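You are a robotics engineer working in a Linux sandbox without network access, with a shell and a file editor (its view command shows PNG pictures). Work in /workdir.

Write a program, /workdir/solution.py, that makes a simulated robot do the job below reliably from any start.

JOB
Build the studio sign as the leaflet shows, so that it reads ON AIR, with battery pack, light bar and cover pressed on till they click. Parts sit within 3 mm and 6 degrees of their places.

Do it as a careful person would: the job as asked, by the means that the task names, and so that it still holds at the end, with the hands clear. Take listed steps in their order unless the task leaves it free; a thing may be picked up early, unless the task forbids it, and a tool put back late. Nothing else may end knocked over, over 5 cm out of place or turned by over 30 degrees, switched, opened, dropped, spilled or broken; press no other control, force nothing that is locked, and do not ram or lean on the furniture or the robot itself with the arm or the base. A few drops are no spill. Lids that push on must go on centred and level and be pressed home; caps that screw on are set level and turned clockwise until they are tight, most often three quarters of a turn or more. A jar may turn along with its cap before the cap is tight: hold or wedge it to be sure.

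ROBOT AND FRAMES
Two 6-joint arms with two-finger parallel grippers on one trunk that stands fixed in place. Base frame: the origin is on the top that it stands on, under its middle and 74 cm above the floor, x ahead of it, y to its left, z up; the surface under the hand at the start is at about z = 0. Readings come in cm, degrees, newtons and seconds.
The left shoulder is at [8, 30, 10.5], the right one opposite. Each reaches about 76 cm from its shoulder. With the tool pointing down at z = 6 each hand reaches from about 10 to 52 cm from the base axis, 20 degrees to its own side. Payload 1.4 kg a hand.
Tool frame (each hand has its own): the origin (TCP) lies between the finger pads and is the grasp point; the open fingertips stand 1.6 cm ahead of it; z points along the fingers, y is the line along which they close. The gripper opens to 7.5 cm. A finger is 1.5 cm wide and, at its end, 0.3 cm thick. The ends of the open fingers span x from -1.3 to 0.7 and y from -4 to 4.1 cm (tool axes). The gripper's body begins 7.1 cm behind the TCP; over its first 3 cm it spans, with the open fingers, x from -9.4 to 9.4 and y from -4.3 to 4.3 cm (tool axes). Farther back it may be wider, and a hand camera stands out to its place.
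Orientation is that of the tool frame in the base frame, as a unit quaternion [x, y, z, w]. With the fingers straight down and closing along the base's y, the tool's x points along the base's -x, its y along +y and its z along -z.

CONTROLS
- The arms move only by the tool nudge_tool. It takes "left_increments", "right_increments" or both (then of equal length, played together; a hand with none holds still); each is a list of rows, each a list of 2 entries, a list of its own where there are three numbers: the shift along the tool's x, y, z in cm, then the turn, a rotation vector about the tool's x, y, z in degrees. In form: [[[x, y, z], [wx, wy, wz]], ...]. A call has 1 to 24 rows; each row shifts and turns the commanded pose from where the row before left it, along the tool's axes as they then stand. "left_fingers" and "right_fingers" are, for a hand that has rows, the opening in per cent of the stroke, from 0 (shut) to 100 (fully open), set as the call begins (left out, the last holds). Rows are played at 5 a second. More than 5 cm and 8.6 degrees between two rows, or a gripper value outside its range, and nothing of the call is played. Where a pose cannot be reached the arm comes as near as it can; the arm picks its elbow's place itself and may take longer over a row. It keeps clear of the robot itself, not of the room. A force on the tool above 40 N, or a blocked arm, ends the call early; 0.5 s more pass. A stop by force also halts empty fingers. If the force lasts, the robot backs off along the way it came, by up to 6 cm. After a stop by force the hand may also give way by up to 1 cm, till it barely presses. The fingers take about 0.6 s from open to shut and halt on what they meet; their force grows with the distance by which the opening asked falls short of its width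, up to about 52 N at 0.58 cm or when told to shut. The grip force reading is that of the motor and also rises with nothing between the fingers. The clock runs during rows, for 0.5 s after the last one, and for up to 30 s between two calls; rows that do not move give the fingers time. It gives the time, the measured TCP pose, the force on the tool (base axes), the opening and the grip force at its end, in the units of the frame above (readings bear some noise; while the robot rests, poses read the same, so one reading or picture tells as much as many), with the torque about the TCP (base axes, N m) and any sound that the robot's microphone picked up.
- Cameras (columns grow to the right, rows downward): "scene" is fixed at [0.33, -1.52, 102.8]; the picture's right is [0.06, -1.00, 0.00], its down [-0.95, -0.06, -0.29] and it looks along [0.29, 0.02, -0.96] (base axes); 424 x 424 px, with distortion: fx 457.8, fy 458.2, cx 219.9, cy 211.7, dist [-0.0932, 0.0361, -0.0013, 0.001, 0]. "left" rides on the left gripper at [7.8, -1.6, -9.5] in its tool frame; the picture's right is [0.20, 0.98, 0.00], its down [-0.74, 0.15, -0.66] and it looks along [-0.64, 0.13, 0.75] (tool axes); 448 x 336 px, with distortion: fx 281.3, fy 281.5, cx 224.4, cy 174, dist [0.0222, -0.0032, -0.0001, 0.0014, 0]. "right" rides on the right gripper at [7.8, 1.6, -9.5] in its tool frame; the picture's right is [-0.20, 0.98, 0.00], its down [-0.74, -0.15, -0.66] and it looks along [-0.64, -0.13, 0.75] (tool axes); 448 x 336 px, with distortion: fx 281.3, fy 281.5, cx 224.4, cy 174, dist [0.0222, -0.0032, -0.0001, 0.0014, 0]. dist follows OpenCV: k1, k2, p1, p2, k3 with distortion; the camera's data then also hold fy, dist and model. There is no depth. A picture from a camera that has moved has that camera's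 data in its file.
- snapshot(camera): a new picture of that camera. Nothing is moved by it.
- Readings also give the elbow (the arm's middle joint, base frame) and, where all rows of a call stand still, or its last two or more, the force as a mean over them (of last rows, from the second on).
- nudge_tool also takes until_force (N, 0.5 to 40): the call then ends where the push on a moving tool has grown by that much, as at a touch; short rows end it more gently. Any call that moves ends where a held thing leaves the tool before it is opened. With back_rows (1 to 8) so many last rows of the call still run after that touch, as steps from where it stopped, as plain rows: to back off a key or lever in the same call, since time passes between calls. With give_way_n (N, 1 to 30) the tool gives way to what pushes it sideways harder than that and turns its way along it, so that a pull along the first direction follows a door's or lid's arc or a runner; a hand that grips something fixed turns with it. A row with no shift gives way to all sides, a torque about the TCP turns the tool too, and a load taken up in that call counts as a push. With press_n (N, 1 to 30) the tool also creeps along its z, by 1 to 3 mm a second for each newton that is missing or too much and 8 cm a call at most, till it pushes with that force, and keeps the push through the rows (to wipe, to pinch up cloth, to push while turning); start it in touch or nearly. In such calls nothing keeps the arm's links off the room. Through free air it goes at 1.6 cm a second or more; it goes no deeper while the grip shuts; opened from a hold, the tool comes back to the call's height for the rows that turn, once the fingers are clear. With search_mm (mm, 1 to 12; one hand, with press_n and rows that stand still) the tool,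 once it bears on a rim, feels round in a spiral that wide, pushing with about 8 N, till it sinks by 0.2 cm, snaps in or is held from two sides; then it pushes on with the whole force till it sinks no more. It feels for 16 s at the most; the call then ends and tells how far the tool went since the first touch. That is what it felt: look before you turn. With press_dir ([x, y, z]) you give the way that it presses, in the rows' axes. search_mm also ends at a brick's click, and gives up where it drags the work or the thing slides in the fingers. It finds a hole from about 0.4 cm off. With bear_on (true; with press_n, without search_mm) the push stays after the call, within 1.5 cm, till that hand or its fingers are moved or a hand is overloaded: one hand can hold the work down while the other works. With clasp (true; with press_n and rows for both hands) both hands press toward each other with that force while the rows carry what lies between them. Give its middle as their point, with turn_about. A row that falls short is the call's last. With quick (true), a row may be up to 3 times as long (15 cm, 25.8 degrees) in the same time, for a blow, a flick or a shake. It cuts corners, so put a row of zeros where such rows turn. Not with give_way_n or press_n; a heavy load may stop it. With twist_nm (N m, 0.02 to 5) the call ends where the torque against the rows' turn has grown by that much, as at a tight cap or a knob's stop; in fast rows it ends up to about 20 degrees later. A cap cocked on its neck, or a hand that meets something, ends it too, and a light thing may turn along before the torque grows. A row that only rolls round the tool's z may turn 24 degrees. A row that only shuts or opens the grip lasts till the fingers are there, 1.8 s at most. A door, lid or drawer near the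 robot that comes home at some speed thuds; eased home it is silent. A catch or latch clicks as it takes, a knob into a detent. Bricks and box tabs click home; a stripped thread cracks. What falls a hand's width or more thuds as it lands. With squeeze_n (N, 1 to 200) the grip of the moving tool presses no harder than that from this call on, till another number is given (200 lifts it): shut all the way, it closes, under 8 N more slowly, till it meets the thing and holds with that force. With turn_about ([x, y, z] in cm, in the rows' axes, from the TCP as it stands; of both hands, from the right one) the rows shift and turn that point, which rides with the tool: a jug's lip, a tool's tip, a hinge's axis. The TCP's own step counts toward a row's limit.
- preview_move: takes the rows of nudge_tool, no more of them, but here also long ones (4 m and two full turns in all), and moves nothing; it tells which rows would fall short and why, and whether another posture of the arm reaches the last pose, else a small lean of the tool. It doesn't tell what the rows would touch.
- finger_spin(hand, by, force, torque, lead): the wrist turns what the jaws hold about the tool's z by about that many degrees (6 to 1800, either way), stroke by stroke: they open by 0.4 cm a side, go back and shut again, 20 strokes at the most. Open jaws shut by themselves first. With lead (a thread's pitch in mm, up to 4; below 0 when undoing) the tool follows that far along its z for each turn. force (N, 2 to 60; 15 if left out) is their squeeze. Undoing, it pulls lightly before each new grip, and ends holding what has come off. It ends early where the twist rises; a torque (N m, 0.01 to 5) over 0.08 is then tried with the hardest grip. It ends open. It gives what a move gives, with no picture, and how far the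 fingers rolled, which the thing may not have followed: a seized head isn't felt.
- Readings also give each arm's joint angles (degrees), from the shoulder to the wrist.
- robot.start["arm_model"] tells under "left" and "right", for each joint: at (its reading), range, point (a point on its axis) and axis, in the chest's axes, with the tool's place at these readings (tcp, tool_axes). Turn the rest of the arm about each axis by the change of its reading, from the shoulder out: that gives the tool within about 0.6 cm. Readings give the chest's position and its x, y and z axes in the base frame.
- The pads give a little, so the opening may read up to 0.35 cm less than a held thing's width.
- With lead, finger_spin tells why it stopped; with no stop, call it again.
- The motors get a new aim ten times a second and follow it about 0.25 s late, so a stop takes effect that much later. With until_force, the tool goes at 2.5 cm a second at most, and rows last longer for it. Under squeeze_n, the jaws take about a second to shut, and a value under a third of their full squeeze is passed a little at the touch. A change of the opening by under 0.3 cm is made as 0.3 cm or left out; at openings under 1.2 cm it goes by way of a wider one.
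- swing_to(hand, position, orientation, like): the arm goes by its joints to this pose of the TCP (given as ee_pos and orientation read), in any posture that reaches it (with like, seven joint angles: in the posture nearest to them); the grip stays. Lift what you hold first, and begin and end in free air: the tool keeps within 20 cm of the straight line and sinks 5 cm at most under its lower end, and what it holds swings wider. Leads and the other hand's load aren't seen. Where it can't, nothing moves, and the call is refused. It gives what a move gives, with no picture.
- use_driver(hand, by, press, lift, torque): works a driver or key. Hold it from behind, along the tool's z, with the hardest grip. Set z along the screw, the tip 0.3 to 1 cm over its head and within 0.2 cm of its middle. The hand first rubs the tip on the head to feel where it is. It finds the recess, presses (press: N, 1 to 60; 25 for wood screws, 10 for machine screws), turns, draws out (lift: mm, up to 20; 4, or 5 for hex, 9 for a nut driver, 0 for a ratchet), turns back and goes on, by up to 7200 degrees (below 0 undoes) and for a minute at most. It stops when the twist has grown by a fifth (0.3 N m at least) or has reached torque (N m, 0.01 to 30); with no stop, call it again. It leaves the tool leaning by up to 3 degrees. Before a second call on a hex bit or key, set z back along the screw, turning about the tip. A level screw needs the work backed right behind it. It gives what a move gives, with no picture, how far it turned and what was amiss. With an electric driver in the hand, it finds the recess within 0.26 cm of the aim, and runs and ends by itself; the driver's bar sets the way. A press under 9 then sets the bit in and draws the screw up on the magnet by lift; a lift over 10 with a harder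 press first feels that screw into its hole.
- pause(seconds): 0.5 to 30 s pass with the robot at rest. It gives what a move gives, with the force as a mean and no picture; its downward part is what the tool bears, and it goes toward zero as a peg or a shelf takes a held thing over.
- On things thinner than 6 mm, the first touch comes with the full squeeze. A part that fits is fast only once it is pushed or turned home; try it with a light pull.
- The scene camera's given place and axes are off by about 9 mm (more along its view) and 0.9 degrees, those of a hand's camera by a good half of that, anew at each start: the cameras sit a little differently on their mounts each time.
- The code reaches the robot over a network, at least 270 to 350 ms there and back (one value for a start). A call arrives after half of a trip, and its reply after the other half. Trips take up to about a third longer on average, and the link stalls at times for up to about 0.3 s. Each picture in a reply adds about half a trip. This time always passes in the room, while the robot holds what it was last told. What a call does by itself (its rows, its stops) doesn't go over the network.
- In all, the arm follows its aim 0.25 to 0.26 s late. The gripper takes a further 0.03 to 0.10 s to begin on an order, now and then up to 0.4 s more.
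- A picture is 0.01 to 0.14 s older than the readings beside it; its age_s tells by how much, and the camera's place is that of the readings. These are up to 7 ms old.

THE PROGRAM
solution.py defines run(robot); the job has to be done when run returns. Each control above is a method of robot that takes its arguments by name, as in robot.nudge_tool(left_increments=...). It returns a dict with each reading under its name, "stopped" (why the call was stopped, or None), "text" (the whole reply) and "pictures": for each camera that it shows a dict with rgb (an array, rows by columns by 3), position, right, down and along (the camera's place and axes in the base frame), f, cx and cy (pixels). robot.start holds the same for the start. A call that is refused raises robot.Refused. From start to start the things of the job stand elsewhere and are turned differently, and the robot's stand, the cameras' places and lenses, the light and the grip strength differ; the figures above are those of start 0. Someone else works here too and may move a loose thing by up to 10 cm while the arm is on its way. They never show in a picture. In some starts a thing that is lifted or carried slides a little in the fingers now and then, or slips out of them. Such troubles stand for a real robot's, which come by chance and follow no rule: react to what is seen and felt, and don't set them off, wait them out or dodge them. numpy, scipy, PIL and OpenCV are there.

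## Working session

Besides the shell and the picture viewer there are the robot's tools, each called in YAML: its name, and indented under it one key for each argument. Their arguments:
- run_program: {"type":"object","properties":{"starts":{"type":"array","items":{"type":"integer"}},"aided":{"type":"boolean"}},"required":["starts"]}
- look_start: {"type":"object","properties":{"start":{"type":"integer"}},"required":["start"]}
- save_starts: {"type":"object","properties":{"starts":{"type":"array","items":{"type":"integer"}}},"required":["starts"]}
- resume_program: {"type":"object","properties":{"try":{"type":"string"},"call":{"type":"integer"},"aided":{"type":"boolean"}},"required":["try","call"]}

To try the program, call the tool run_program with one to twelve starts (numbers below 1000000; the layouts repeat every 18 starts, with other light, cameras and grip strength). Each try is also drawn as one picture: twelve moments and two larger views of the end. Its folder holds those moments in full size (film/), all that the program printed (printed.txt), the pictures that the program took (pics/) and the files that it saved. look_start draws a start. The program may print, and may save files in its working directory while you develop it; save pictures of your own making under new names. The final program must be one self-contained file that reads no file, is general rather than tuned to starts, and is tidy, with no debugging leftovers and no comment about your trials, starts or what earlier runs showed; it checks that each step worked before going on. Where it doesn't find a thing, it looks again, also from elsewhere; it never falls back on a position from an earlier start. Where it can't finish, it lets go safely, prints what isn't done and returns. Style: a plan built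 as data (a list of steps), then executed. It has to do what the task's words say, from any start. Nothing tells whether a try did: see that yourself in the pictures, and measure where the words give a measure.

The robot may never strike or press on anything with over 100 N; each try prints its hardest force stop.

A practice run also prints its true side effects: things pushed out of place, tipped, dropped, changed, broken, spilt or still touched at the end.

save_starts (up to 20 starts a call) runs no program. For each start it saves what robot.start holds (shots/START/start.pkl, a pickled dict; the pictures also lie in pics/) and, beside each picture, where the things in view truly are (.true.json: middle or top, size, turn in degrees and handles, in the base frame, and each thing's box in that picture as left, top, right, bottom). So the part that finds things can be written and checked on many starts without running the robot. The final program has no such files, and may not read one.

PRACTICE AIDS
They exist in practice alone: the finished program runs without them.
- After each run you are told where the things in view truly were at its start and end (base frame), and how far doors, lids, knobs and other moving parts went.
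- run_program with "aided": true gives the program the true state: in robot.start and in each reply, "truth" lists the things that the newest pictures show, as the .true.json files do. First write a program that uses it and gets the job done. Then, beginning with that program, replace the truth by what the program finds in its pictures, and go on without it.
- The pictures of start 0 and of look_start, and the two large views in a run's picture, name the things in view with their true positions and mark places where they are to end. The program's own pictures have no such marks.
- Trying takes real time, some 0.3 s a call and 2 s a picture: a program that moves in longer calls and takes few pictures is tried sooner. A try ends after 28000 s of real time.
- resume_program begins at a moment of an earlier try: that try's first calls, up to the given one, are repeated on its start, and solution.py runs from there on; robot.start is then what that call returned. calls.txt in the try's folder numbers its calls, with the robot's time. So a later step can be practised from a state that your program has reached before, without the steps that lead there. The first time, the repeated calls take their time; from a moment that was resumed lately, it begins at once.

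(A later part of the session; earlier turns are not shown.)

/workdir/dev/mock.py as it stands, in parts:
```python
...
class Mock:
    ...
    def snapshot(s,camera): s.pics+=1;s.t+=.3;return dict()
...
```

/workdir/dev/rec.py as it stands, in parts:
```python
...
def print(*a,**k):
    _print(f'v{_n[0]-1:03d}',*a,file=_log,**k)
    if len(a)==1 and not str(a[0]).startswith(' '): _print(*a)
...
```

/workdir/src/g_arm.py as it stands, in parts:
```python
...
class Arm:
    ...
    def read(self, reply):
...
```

View /workdir/runs/059_start428/film.png

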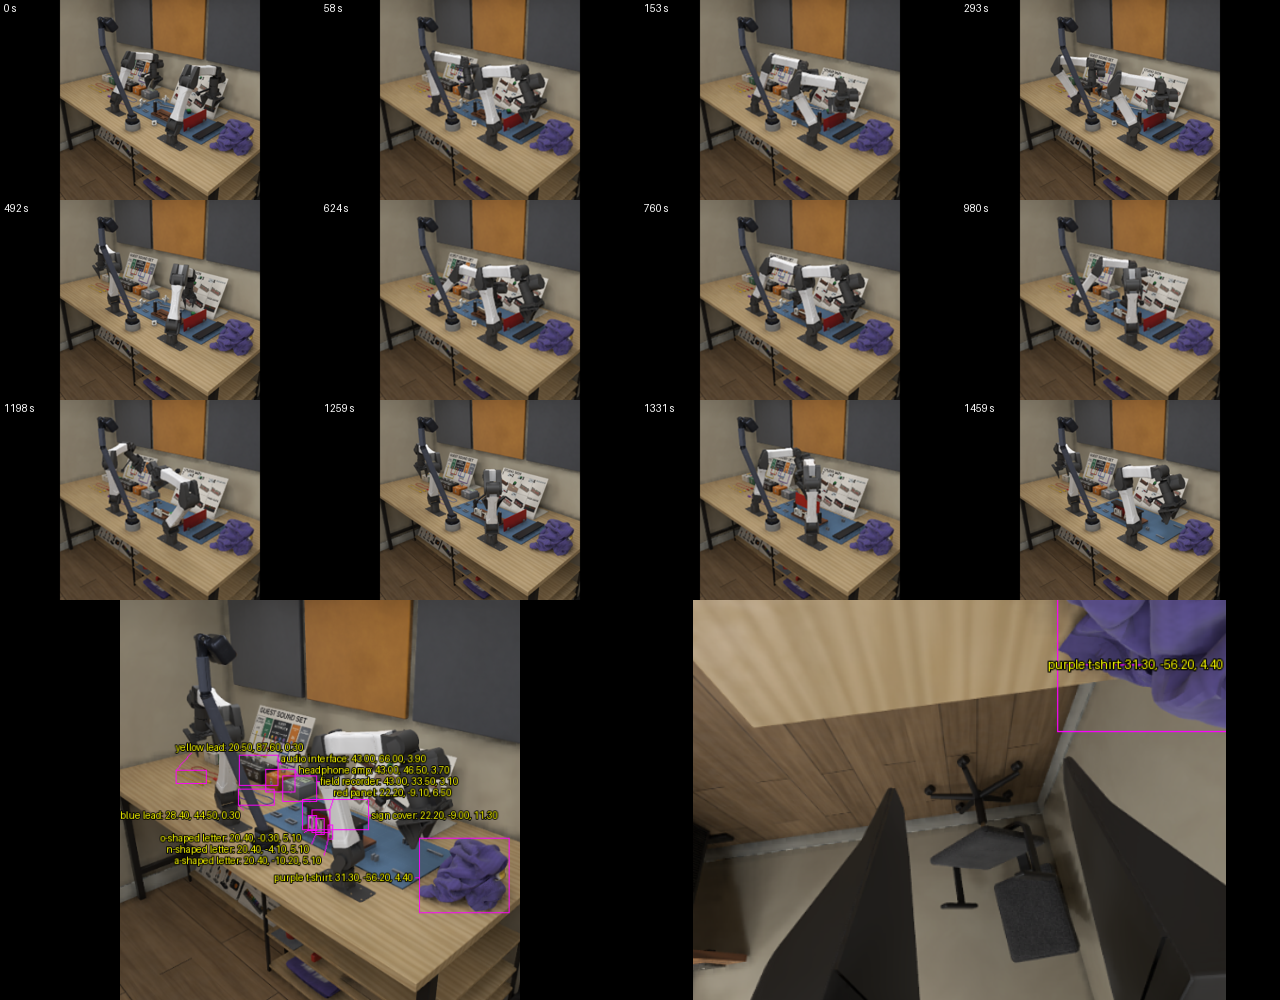

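```bash
cd /workdir && ls runs/059_start428 runs/059_start428/film && ls runs/059_start428/pics | tail -12 && cat runs/059_start428/printed.txt && tail -15 runs/059_start428/calls.txt | cut -c1-200
```

```text
runs/059_start428:
calls.txt
film
film.png
pics
printed.txt
solution.py

runs/059_start428/film:
00_0s.png
01_58s.png
02_153s.png
03_293s.png
04_492s.png
05_624s.png
06_760s.png
07_980s.png
08_1198s.png
09_1259s.png
10_1331s.png
11_1459s.png
628_right.json
628_right.png
629_left.json
629_left.png
645_right.json
645_right.png
646_left.json
646_left.png
648_right.json
648_right.png
649_left.json
649_left.png
fit battery pack: the battery pack is not as it was
fit letter A: the letter A is not as it was
The sign is built.
610 1426.1 s nudge_tool
611 1427.4 s nudge_tool
612 1429.0 s nudge_tool
613 1430.2 s nudge_tool
614 1431.7 s nudge_tool
615 1433.3 s nudge_tool
616 1435.0 s nudge_tool
617 1436.6 s nudge_tool
618 1437.8 s nudge_tool
619 1438.9 s nudge_tool
620 1442.7 s nudge_tool
621 1447.0 s nudge_tool
622 1451.1 s nudge_tool
623 1454.7 s nudge_tool
624 1458.3 s nudge_tool
```

```bash
cd /workdir && python3 - <<'E'
import glob, cv2, numpy as np, os
fs = sorted(glob.glob('runs/059_start428/pics/*.png'), key=lambda f:int(os.path.basename(f).split('_')[0]))[-9:]
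ims=[]
for f in fs:
    im=cv2.imread(f); im=cv2.resize(im,(448,336)); cv2.putText(im,os.path.basename(f),(4,16),0,0.55,(0,255,255),1); ims.append(im)
cv2.imwrite('/tmp/last428.png', np.vstack([np.hstack(ims[i:i+3]) for i in (0,3,6)]))
E
```

```text
(no output)
```

View /tmp/last428.png

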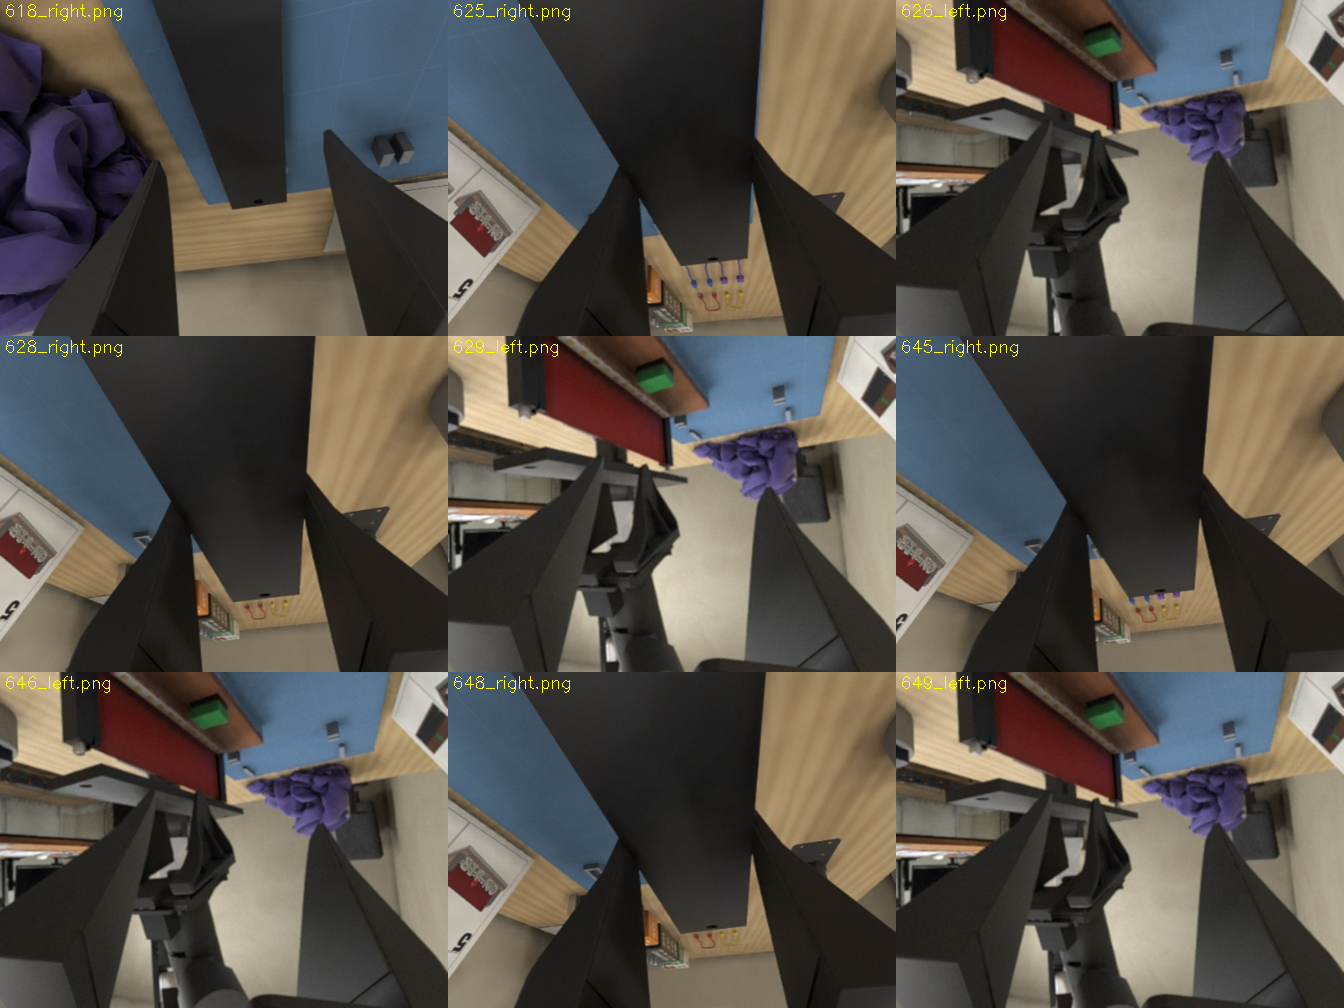

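```bash
cd /workdir && python3 - <<'E'
import glob, cv2, numpy as np, os
fs = sorted(glob.glob('runs/059_start428/pics/*.png'), key=lambda f:int(os.path.basename(f).split('_')[0]))[-33:-9]
ims=[]
for f in fs:
    im=cv2.imread(f); im=cv2.resize(im,(336,252)); cv2.putText(im,os.path.basename(f),(4,16),0,0.55,(0,255,255),1); ims.append(im)
cv2.imwrite('/tmp/last428.png', np.vstack([np.hstack(ims[i:i+4]) for i in range(0,24,4)]))
E
cat src/n_job.py
```

```text
# ---------------------------------------------------------------- the job

LETTERS = ["letter " + name for name in "ONRIA"]
LEAFLET_ORDER = ["battery pack", "light bar", *LETTERS, "red panel", "cover"]
PLAN = [
    *[("wake", side + " arm") for side in SIDE],
    ("survey", "work board"),
    *[("calibrate", side + " arm") for side in SIDE],
    *[("find", name) for name in LEAFLET_ORDER],
    ("fit", "battery pack"),
    ("latch", "battery pack"),
    ("fit", "light bar"),
    ("latch", "light bar"),
    *[("fit", name) for name in LETTERS],
    *[("check", name) for name in LETTERS],
    ("fit", "red panel"),
    ("fit", "cover"),
    ("latch", "cover"),
    ("turn_over", "cover"),
    ("fit", "cover"),
    ("latch", "cover"),
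    *[("recheck", name) for name in LETTERS],
    *[("park", side + " arm") for side in SIDE],
]
TRIES = {"wake": 5, "survey": 5, "calibrate": 4, "find": 2, "fit": 12, "latch": 4, "check": 5,
         "turn_over": 5, "recheck": 2, "park": 4}
MAY_FAIL = ("find", "latch", "check", "turn_over", "recheck", "park")
RAISED = [np.array([0.0, 12, 70, 84, 90, 0]), np.array([0.0, -20, 96, 80, 90, 0])]
BEARINGS = ((-60, 34, 0), (10, 28, 8), (-25, 30, -4), (40, 30, 4), (-90, 28, 8))


class Job:
    """The steps of the plan. Each raises Trouble unless it has seen to it that it is done, and may be run again."""

    def __init__(self, robot):
        self.world = World(robot, [battery_pack(), light_bar(), *map(letter, LETTER_Y), red_panel(), sign_cover()])
        self.eyes, self.planner = Eyes(robot, self.world), Planner(self.world)
        self.finder = Finder(self.world, self.eyes)
        self.hands = Hands(self.world, self.eyes, self.finder, self.planner)
        self.fitter = Fitter(self.world, self.hands)
        self.things = {**self.world.parts, **{side + " arm": arm for side, arm in self.world.arms.items()}}

    def wake(self, arm):
        """Raises the arm out of the picture and finds how its camera sits."""
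        if np.abs(arm.q - FOLDED).max() > 20:
            self.world.go_along(arm, [arm.q, *RAISED, FOLDED])
        if self.eyes.calibrate_mount(arm) < 0.55:
            self.world.go_along(arm, [arm.q, arm.q + (3, 0, 0, -4, 0, 0)])
            raise Trouble(f"the {arm.side} camera does not show the fingers clearly")

    def survey(self, _):
        """Finds the board and the leaflet. The panel and the cover will first be looked for in their holders."""
        for arm in self.world.arms.values():
            if self.world.failures or self.eyes.hidden_by(arm, FOLDED) > self.eyes.hidden_by(arm, STRETCHED) + 0.15:
                arm.rest = STRETCHED
            if not arm.is_parked():
                self.world.go_along(arm, [arm.q, arm.rest])
        self.finder.find_leaflet(self.eyes.find_site())
        self.world.parts["red panel"].pose = PANEL_CLIPS @ pose(rot(X, -3), (0, -0.22, 0))
        self.world.parts["cover"].pose = COVER_RESTS

    def calibrate(self, arm):
        """Looks at the plinth from several sides until the arm's true place is known."""
        side, good = SIDE[arm.side], 0
        for bearing, distance, aside in BEARINGS:
            along = rot(Z, bearing * side) @ rot(Y, 55) @ X
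            points = lattice((-11, -2), (-10, 10), [PLINTH_TOP]) + side * aside * Y
            if self.eyes.go_to_see([arm], points, distance, lambda sight: 8 * (1 - sight @ along)):
                good += self.eyes.look(arm).fit > 0.55
            if good == 2:
                return
        raise Trouble(f"the {arm.side} camera does not show the board clearly")

    def find(self, part):
        self.finder.locate(part)

    def fit(self, part):
        """Brings the part to its place. A click shows that it is home; parts without a catch are looked at."""
        if not (part.seated or part.clicked or self.world.holder(part)):
            if self.world.failures:
                part.doubt = None
            self.finder.review()
            self.finder.locate(part)
        if not (part.seated or part.is_home()):
            self.fitter.seat(*self.hands.bring(part))
            if not part.clicked:
                self.finder.confirm(part)
            if not part.is_home():
                part.dropped = True
                raise Trouble(f"the {part.name} is not in its place")
        part.pose, part.seated = part.seats[0], True

    def latch(self, part):
        """Presses a part that has not clicked yet."""
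        if self.world.failures and not part.clicked:
            self.check(part)
        if not part.clicked:
            self.fitter.poke(part)

    def turn_over(self, part):
        """Takes off a part that was dropped and will not click since: it is upside down, though it looks the same."""
        if part.dropped and not (part.clicked or self.world.holder(part)):
            part.seated = False
            self.finder.locate(part)
            part.pose = min((part.pose, part.pose @ part.upside_down), key=lambda T: T[2, 2])
            self.hands.pick_up(part)

    def check(self, part):
        """Looks again at a part that is in, and fits it anew if it has been pushed out since."""
        if part.seated:
            part.seated = False
            self.finder.confirm(part)
        self.fit(part)

    def recheck(self, part):
        """Checks a letter once more if the panel or the cover was dropped, as it may have fallen on the letters."""
        if self.things["red panel"].dropped or self.things["cover"].dropped:
            self.check(part)

    def park(self, arm):
        self.world.travel(arm, arm.rest)

    def clear_hands(self):
        """Puts down what a hand still holds and takes the hands away."""
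        for arm in self.world.arms.values():
                if arm.part is not None:
                    self.hands.put_aside(arm)
                self.park(arm)

    def carry_out(self, action, name):
        """Tries a step until it is done, and tells whether it is."""
        for failures in range(TRIES[action]):
            self.world.think_again(failures)
            try:
                print('==', action, name, clock(self))  #DBG
                getattr(self, action)(self.things.get(name))
                return True
            except Exception as trouble:
                print(f"{action} {name}: {trouble}")
                if not isinstance(trouble, Trouble): print(traceback.format_exc())  #DBG
        self.clear_hands()
        return False


def run(robot):
    job = Job(robot)
    for action, name in PLAN:
        if not job.carry_out(action, name) and action not in MAY_FAIL:
            break
    undone = [f"the {part.name} {'has not clicked' if part.seated else 'is not in place'}"
              for part in map(job.world.parts.get, LEAFLET_ORDER) if not part.seated or part.clicks and not part.clicked]
    print("Not done: " + ", ".join(undone) if undone else "The sign is built.")
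```

View /tmp/last428.png

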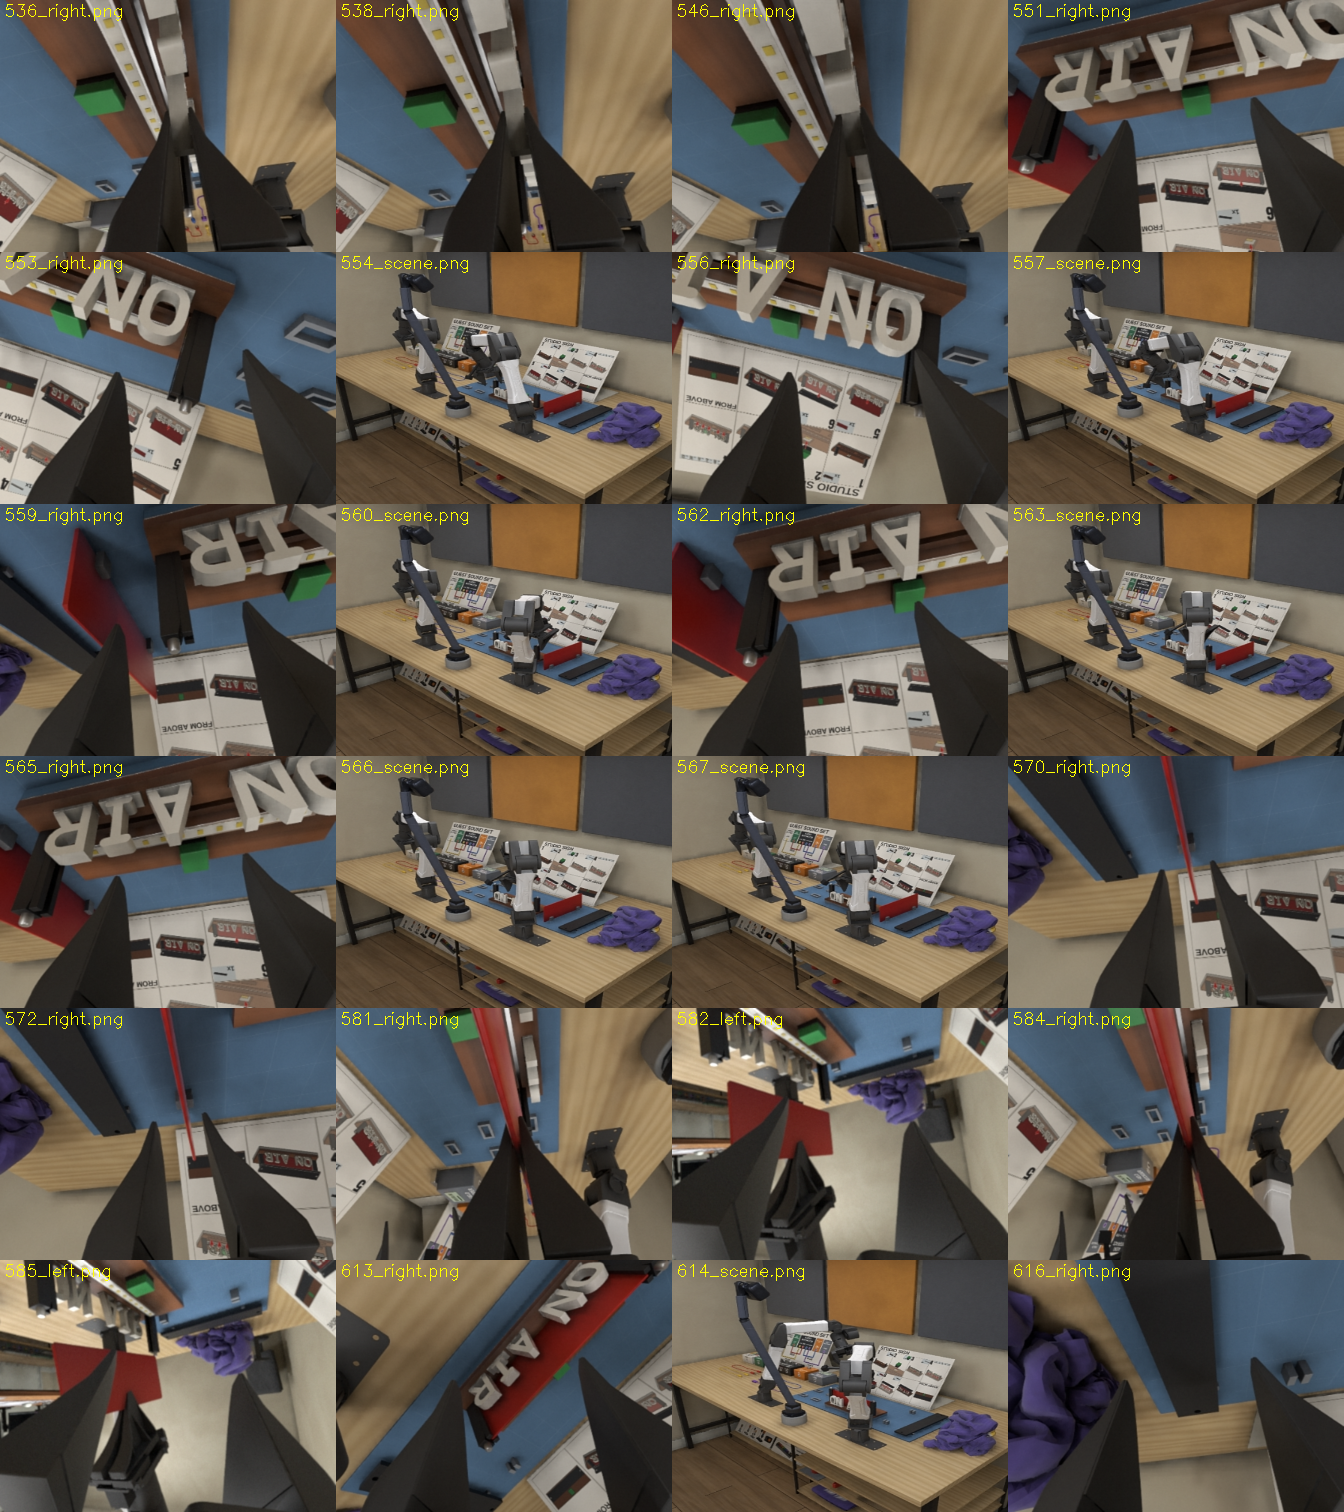

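```bash
cd /workdir && md5sum solution.py final_2140.py && cat > solution.py <<'E'
def run(robot):
    print(robot.start["right_ee_pos"], robot.start["right_orientation"])
    for place in ([14, -26, 24], [11, -15, 21]):
        try:
            robot.swing_to(hand="right", position=place, orientation=[0, 1, 0, 0])
        except robot.Refused as refusal:
            print("refused", refusal)
        reply = robot.snapshot(camera="right")
        for thing in reply.get("truth", []):
            if any(word in str(thing) for word in ("letter", "cover", "panel")):
                print(str(thing)[:160])
        print("--")
E
```

```text
04d0ccefde7851ee853365a160c90c83  solution.py
04d0ccefde7851ee853365a160c90c83  final_2140.py
```

resume_program:
  try: "059_start428"
  call: 624
  aided: true

```text
start 428: the program ran to its end; ended at 1460 s after 4 calls; force stops 0; side effects: none; picture: runs/060_start428/film.png
truly, at the start (base frame, cm): o-shaped letter middle [13.3, -6.1, 0.9], turned -42.0 degrees; n-shaped letter middle [48.6, 19.8, 0.6], turned -113.0 degrees; a-shaped letter middle [44.5, 15.2, 3.5], turned -167.0 degrees; i-shaped letter middle [32.0, 29.7, 0.6], turned 23.0 degrees; r-shaped letter middle [25.3, 22.8, 3.5], turned -153.0 degrees; red panel middle [30.5, -27.3, 4.9], turned 0.0 degrees; light bar middle [38.8, 2.8, 1.3], turned 109.0 degrees; battery pack middle [42.0, -11.5, 2.0], turned 146.0 degrees; sign cover middle [30.5, -38.5, 1.9], turned 0.0 degrees; field recorder middle [43.0, 33.5, 3.1], turned -90.0 degrees; headphone amp middle [43.0, 46.5, 3.7], turned -90.0 degrees; blue lead middle [28.4, 44.5, 0.3]; blue work board middle [30.5, -9.0, 1.3], turned -90.0 degrees; studio sign leaflet middle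 [56.0, -9.0, 13.3], turned -90.0 degrees; sign plinth middle [24.1, -9.0, 6.1], turned -90.0 degrees; purple t-shirt middle [31.3, -56.2, 4.4], its own corners (two of the hem, then the upper outer ends) [[30.5, -46.8, 0.3], [33.1, -57.2, 0.2], [18.4, -48.1, 1.2], [37.2, -49.3, 0.1]], the middle of its top edge [28.1, -67.2, 0.5], 12% lying open
truly, at the end (base frame, cm): o-shaped letter middle [20.4, -0.3, 5.1], turned -90.0 degrees; n-shaped letter middle [20.4, -4.1, 5.1], turned -90.0 degrees; a-shaped letter middle [20.4, -10.2, 5.1], turned 89.0 degrees; red panel middle [22.2, -9.1, 6.5], turned 90.0 degrees; sign cover middle [22.2, -9.0, 11.3], turned 90.0 degrees; purple t-shirt middle [31.3, -56.2, 4.4], its own corners (two of the hem, then the upper outer ends) [[30.5, -46.8, 0.3], [33.1, -57.2, 0.2], [18.4, -48.1, 1.2], [37.2, -49.3, 0.1]], the middle of its top edge [28.1, -67.2, 0.5], 12% lying open; blue lead middle [28.4, 44.5, 0.3]; headphone amp middle [43.0, 46.5, 3.7], turned -90.0 degrees; audio interface middle [43.0, 66.0, 3.9], turned -90.0 degrees; field recorder middle [43.0, 33.5, 3.1], turned -90.0 degrees; yellow lead middle [20.5, 87.6, 0.3]
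[9.93, -51.82, 22.32] [0.629, 0.751, -0.128, 0.155]
refused it found no way there; nothing moved
{'name': 'o-shaped letter', 'centre': [20.4, -0.3, 5.1], 'size': [3.3, 1.2, 5.8], 'yaw': -90.0, 'tilt': 0, 'foot_top_z': [2.2, 8.0]}
{'name': 'n-shaped letter', 'centre': [20.4, -4.1, 5.1], 'size': [3.3, 1.2, 5.8], 'yaw': -90.0, 'tilt': 0, 'foot_top_z': [2.2, 8.0]}
{'name': 'a-shaped letter', 'centre': [20.4, -10.2, 5.1], 'size': [3.3, 1.2, 5.8], 'yaw': 89.0, 'tilt': 0, 'foot_top_z': [2.2, 8.0]}
{'name': 'i-shaped letter', 'centre': [20.4, -13.9, 5.1], 'size': [3.3, 1.2, 5.8], 'yaw': 91.0, 'tilt': 0, 'foot_top_z': [2.2, 8.0]}
{'name': 'r-shaped letter', 'centre': [20.5, -17.7, 5.1], 'size': [3.3, 1.2, 5.8], 'yaw': -90.0, 'tilt': 0, 'foot_top_z': [2.2, 8.0]}
{'name': 'red panel', 'centre': [22.2, -9.1, 6.5], 'size': [22.7, 0.4, 8.5], 'yaw': 90.0, 'tilt': 0, 'foot_top_z': [2.2, 10.7]}
{'name': 'sign cover', 'centre': [22.2, -9.0, 11.3], 'size': [26.0, 5.4, 0.9], 'yaw': 90.0, 'tilt': 0, 'foot_top_z': [10.8, 11.7]}
--
refused it found no way there; nothing moved
{'name': 'o-shaped letter', 'centre': [20.4, -0.3, 5.1], 'size': [3.3, 1.2, 5.8], 'yaw': -90.0, 'tilt': 0, 'foot_top_z': [2.2, 8.0]}
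{'name': 'n-shaped letter', 'centre': [20.4, -4.1, 5.1], 'size': [3.3, 1.2, 5.8], 'yaw': -90.0, 'tilt': 0, 'foot_top_z': [2.2, 8.0]}
{'name': 'a-shaped letter', 'centre': [20.4, -10.2, 5.1], 'size': [3.3, 1.2, 5.8], 'yaw': 89.0, 'tilt': 0, 'foot_top_z': [2.2, 8.0]}
{'name': 'i-shaped letter', 'centre': [20.4, -13.9, 5.1], 'size': [3.3, 1.2, 5.8], 'yaw': 91.0, 'tilt': 0, 'foot_top_z': [2.2, 8.0]}
{'name': 'r-shaped letter', 'centre': [20.5, -17.7, 5.1], 'size': [3.3, 1.2, 5.8], 'yaw': -90.0, 'tilt': 0, 'foot_top_z': [2.2, 8.0]}
{'name': 'red panel', 'centre': [22.2, -9.1, 6.5], 'size': [22.7, 0.4, 8.5], 'yaw': 90.0, 'tilt': 0, 'foot_top_z': [2.2, 10.7]}
{'name': 'sign cover', 'centre': [22.2, -9.0, 11.3], 'size': [26.0, 5.4, 0.9], 'yaw': 90.0, 'tilt': 0, 'foot_top_z': [10.8, 11.7]}
--
```

```bash
cd /workdir && cp final_2140.py solution.py && md5sum solution.py runs/059_start428/solution.py
```

```text
04d0ccefde7851ee853365a160c90c83  solution.py
04d0ccefde7851ee853365a160c90c83  runs/059_start428/solution.py
```

```bash
cd /workdir && md5sum solution.py && python3 -c "import ast;ast.parse(open('solution.py').read());print('parses')" && python3 dev/lint.py && echo "--- imports" && grep -n "^import\|^from" solution.py && echo "--- comments" && grep -n "#" solution.py | cut -c1-170 && echo "--- suspicious words" && grep -n -i -w "trial\|trials\|debug\|truth\|aided\|practice\|todo\|earlier\|imread\|imwrite\|load\|pickle\|sleep" solution.py | cut -c1-170; echo "--- printed"; tail -n +1 runs/059_start*/printed.txt | grep -v "^$" | paste -sd' ' | fold -w 200
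```

```text
04d0ccefde7851ee853365a160c90c83  solution.py
parses
once: []
attrs never read set()
2881 lines; longest [128, 128, 128, 128, 128, 127, 127, 127, 127, 127, 127, 126] over 130: 0
['                print(f"{action} {name}: {trouble}")', '    print("Not done: " + ", ".join(undone) if undone else "The sign is built.")']
[]
[]
--- imports
8:import collections
9:import contextlib
10:import copy
11:import math
13:import cv2
14:import numpy as np
15:from scipy import ndimage
16:from scipy.spatial import ConvexHull
17:from scipy.spatial.distance import cdist
18:from scipy.spatial.transform import Rotation
--- comments
20:# ---------------------------------------------------------------- geometry (cm, degrees)
97:# ---------------------------------------------------------------- arm kinematics
172:# ---------------------------------------------------------------- solid models
278:# ---------------------------------------------------------------- the work board (its middle is the origin of the site)
305:# ---------------------------------------------------------------- the parts (origin: middle of the underside; x: length)
483:# ---------------------------------------------------------------- pictures
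781:# ---------------------------------------------------------------- the gripper as its own camera sees it
843:# ---------------------------------------------------------------- free space
1020:# ---------------------------------------------------------------- arms
1280:# ---------------------------------------------------------------- the work space and travel through it
1437:# ---------------------------------------------------------------- looking
1708:# ---------------------------------------------------------------- choosing hands and grasps
1959:# ---------------------------------------------------------------- finding the parts
2330:# ---------------------------------------------------------------- handling the parts
2508:# ---------------------------------------------------------------- fitting the parts into the sign
2730:# ---------------------------------------------------------------- the job
--- suspicious words
1347:    def balls(self, arm, postures, opening, load=None):
1348:        """Centres and radii of the balls that fill the hand, its load (balls in the tool frame) and the arm."""
1351:        hand = hand if load is None else np.vstack([hand, load])
1363:    def room(self, arm, postures, opening, obstacles, load=None):
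1364:        centres, radii, _ = self.balls(arm, postures, opening, load)
1371:    def load(self, arm):
1379:        rival, load = other.boxes(), self.load(arm)
1380:        if self.room(arm, goal[None], arm.opening, self.obstacles() + rival[7:], load)[0] < -0.3:
1388:            centres, radii, T = self.balls(arm, postures, arm.opening, load)
1405:        return path if path is None or load is None else taut(path, lambda postures: is_free(postures, 1))
1413:        centres, radii, _ = self.balls(arm, goal[None], arm.opening, self.load(arm))
--- printed
==> runs/059_start424/printed.txt <== The sign is built. ==> runs/059_start425/printed.txt <== fit battery pack: the battery pack slipped out of the right hand The sign is built. ==> runs/059_start426
/printed.txt <== The sign is built. ==> runs/059_start427/printed.txt <== The sign is built. ==> runs/059_start428/printed.txt <== fit battery pack: the battery pack is not as it was fit letter A: the
 letter A is not as it was The sign is built. ==> runs/059_start429/printed.txt <== The sign is built. ==> runs/059_start430/printed.txt <== fit battery pack: the battery pack is not as it was The sig
n is built. ==> runs/059_start431/printed.txt <== fit battery pack: the battery pack is not as it was The sign is built. ==> runs/059_start432/printed.txt <== fit light bar: the light bar slipped out 
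of the left hand fit letter A: no way to take the letter A to its place The sign is built. ==> runs/059_start433/printed.txt <== The sign is built. ==> runs/059_start434/printed.txt <== The sign is bu
ilt. ==> runs/059_start435/printed.txt <== fit letter R: the letter R is not as it was The sign is built.
```

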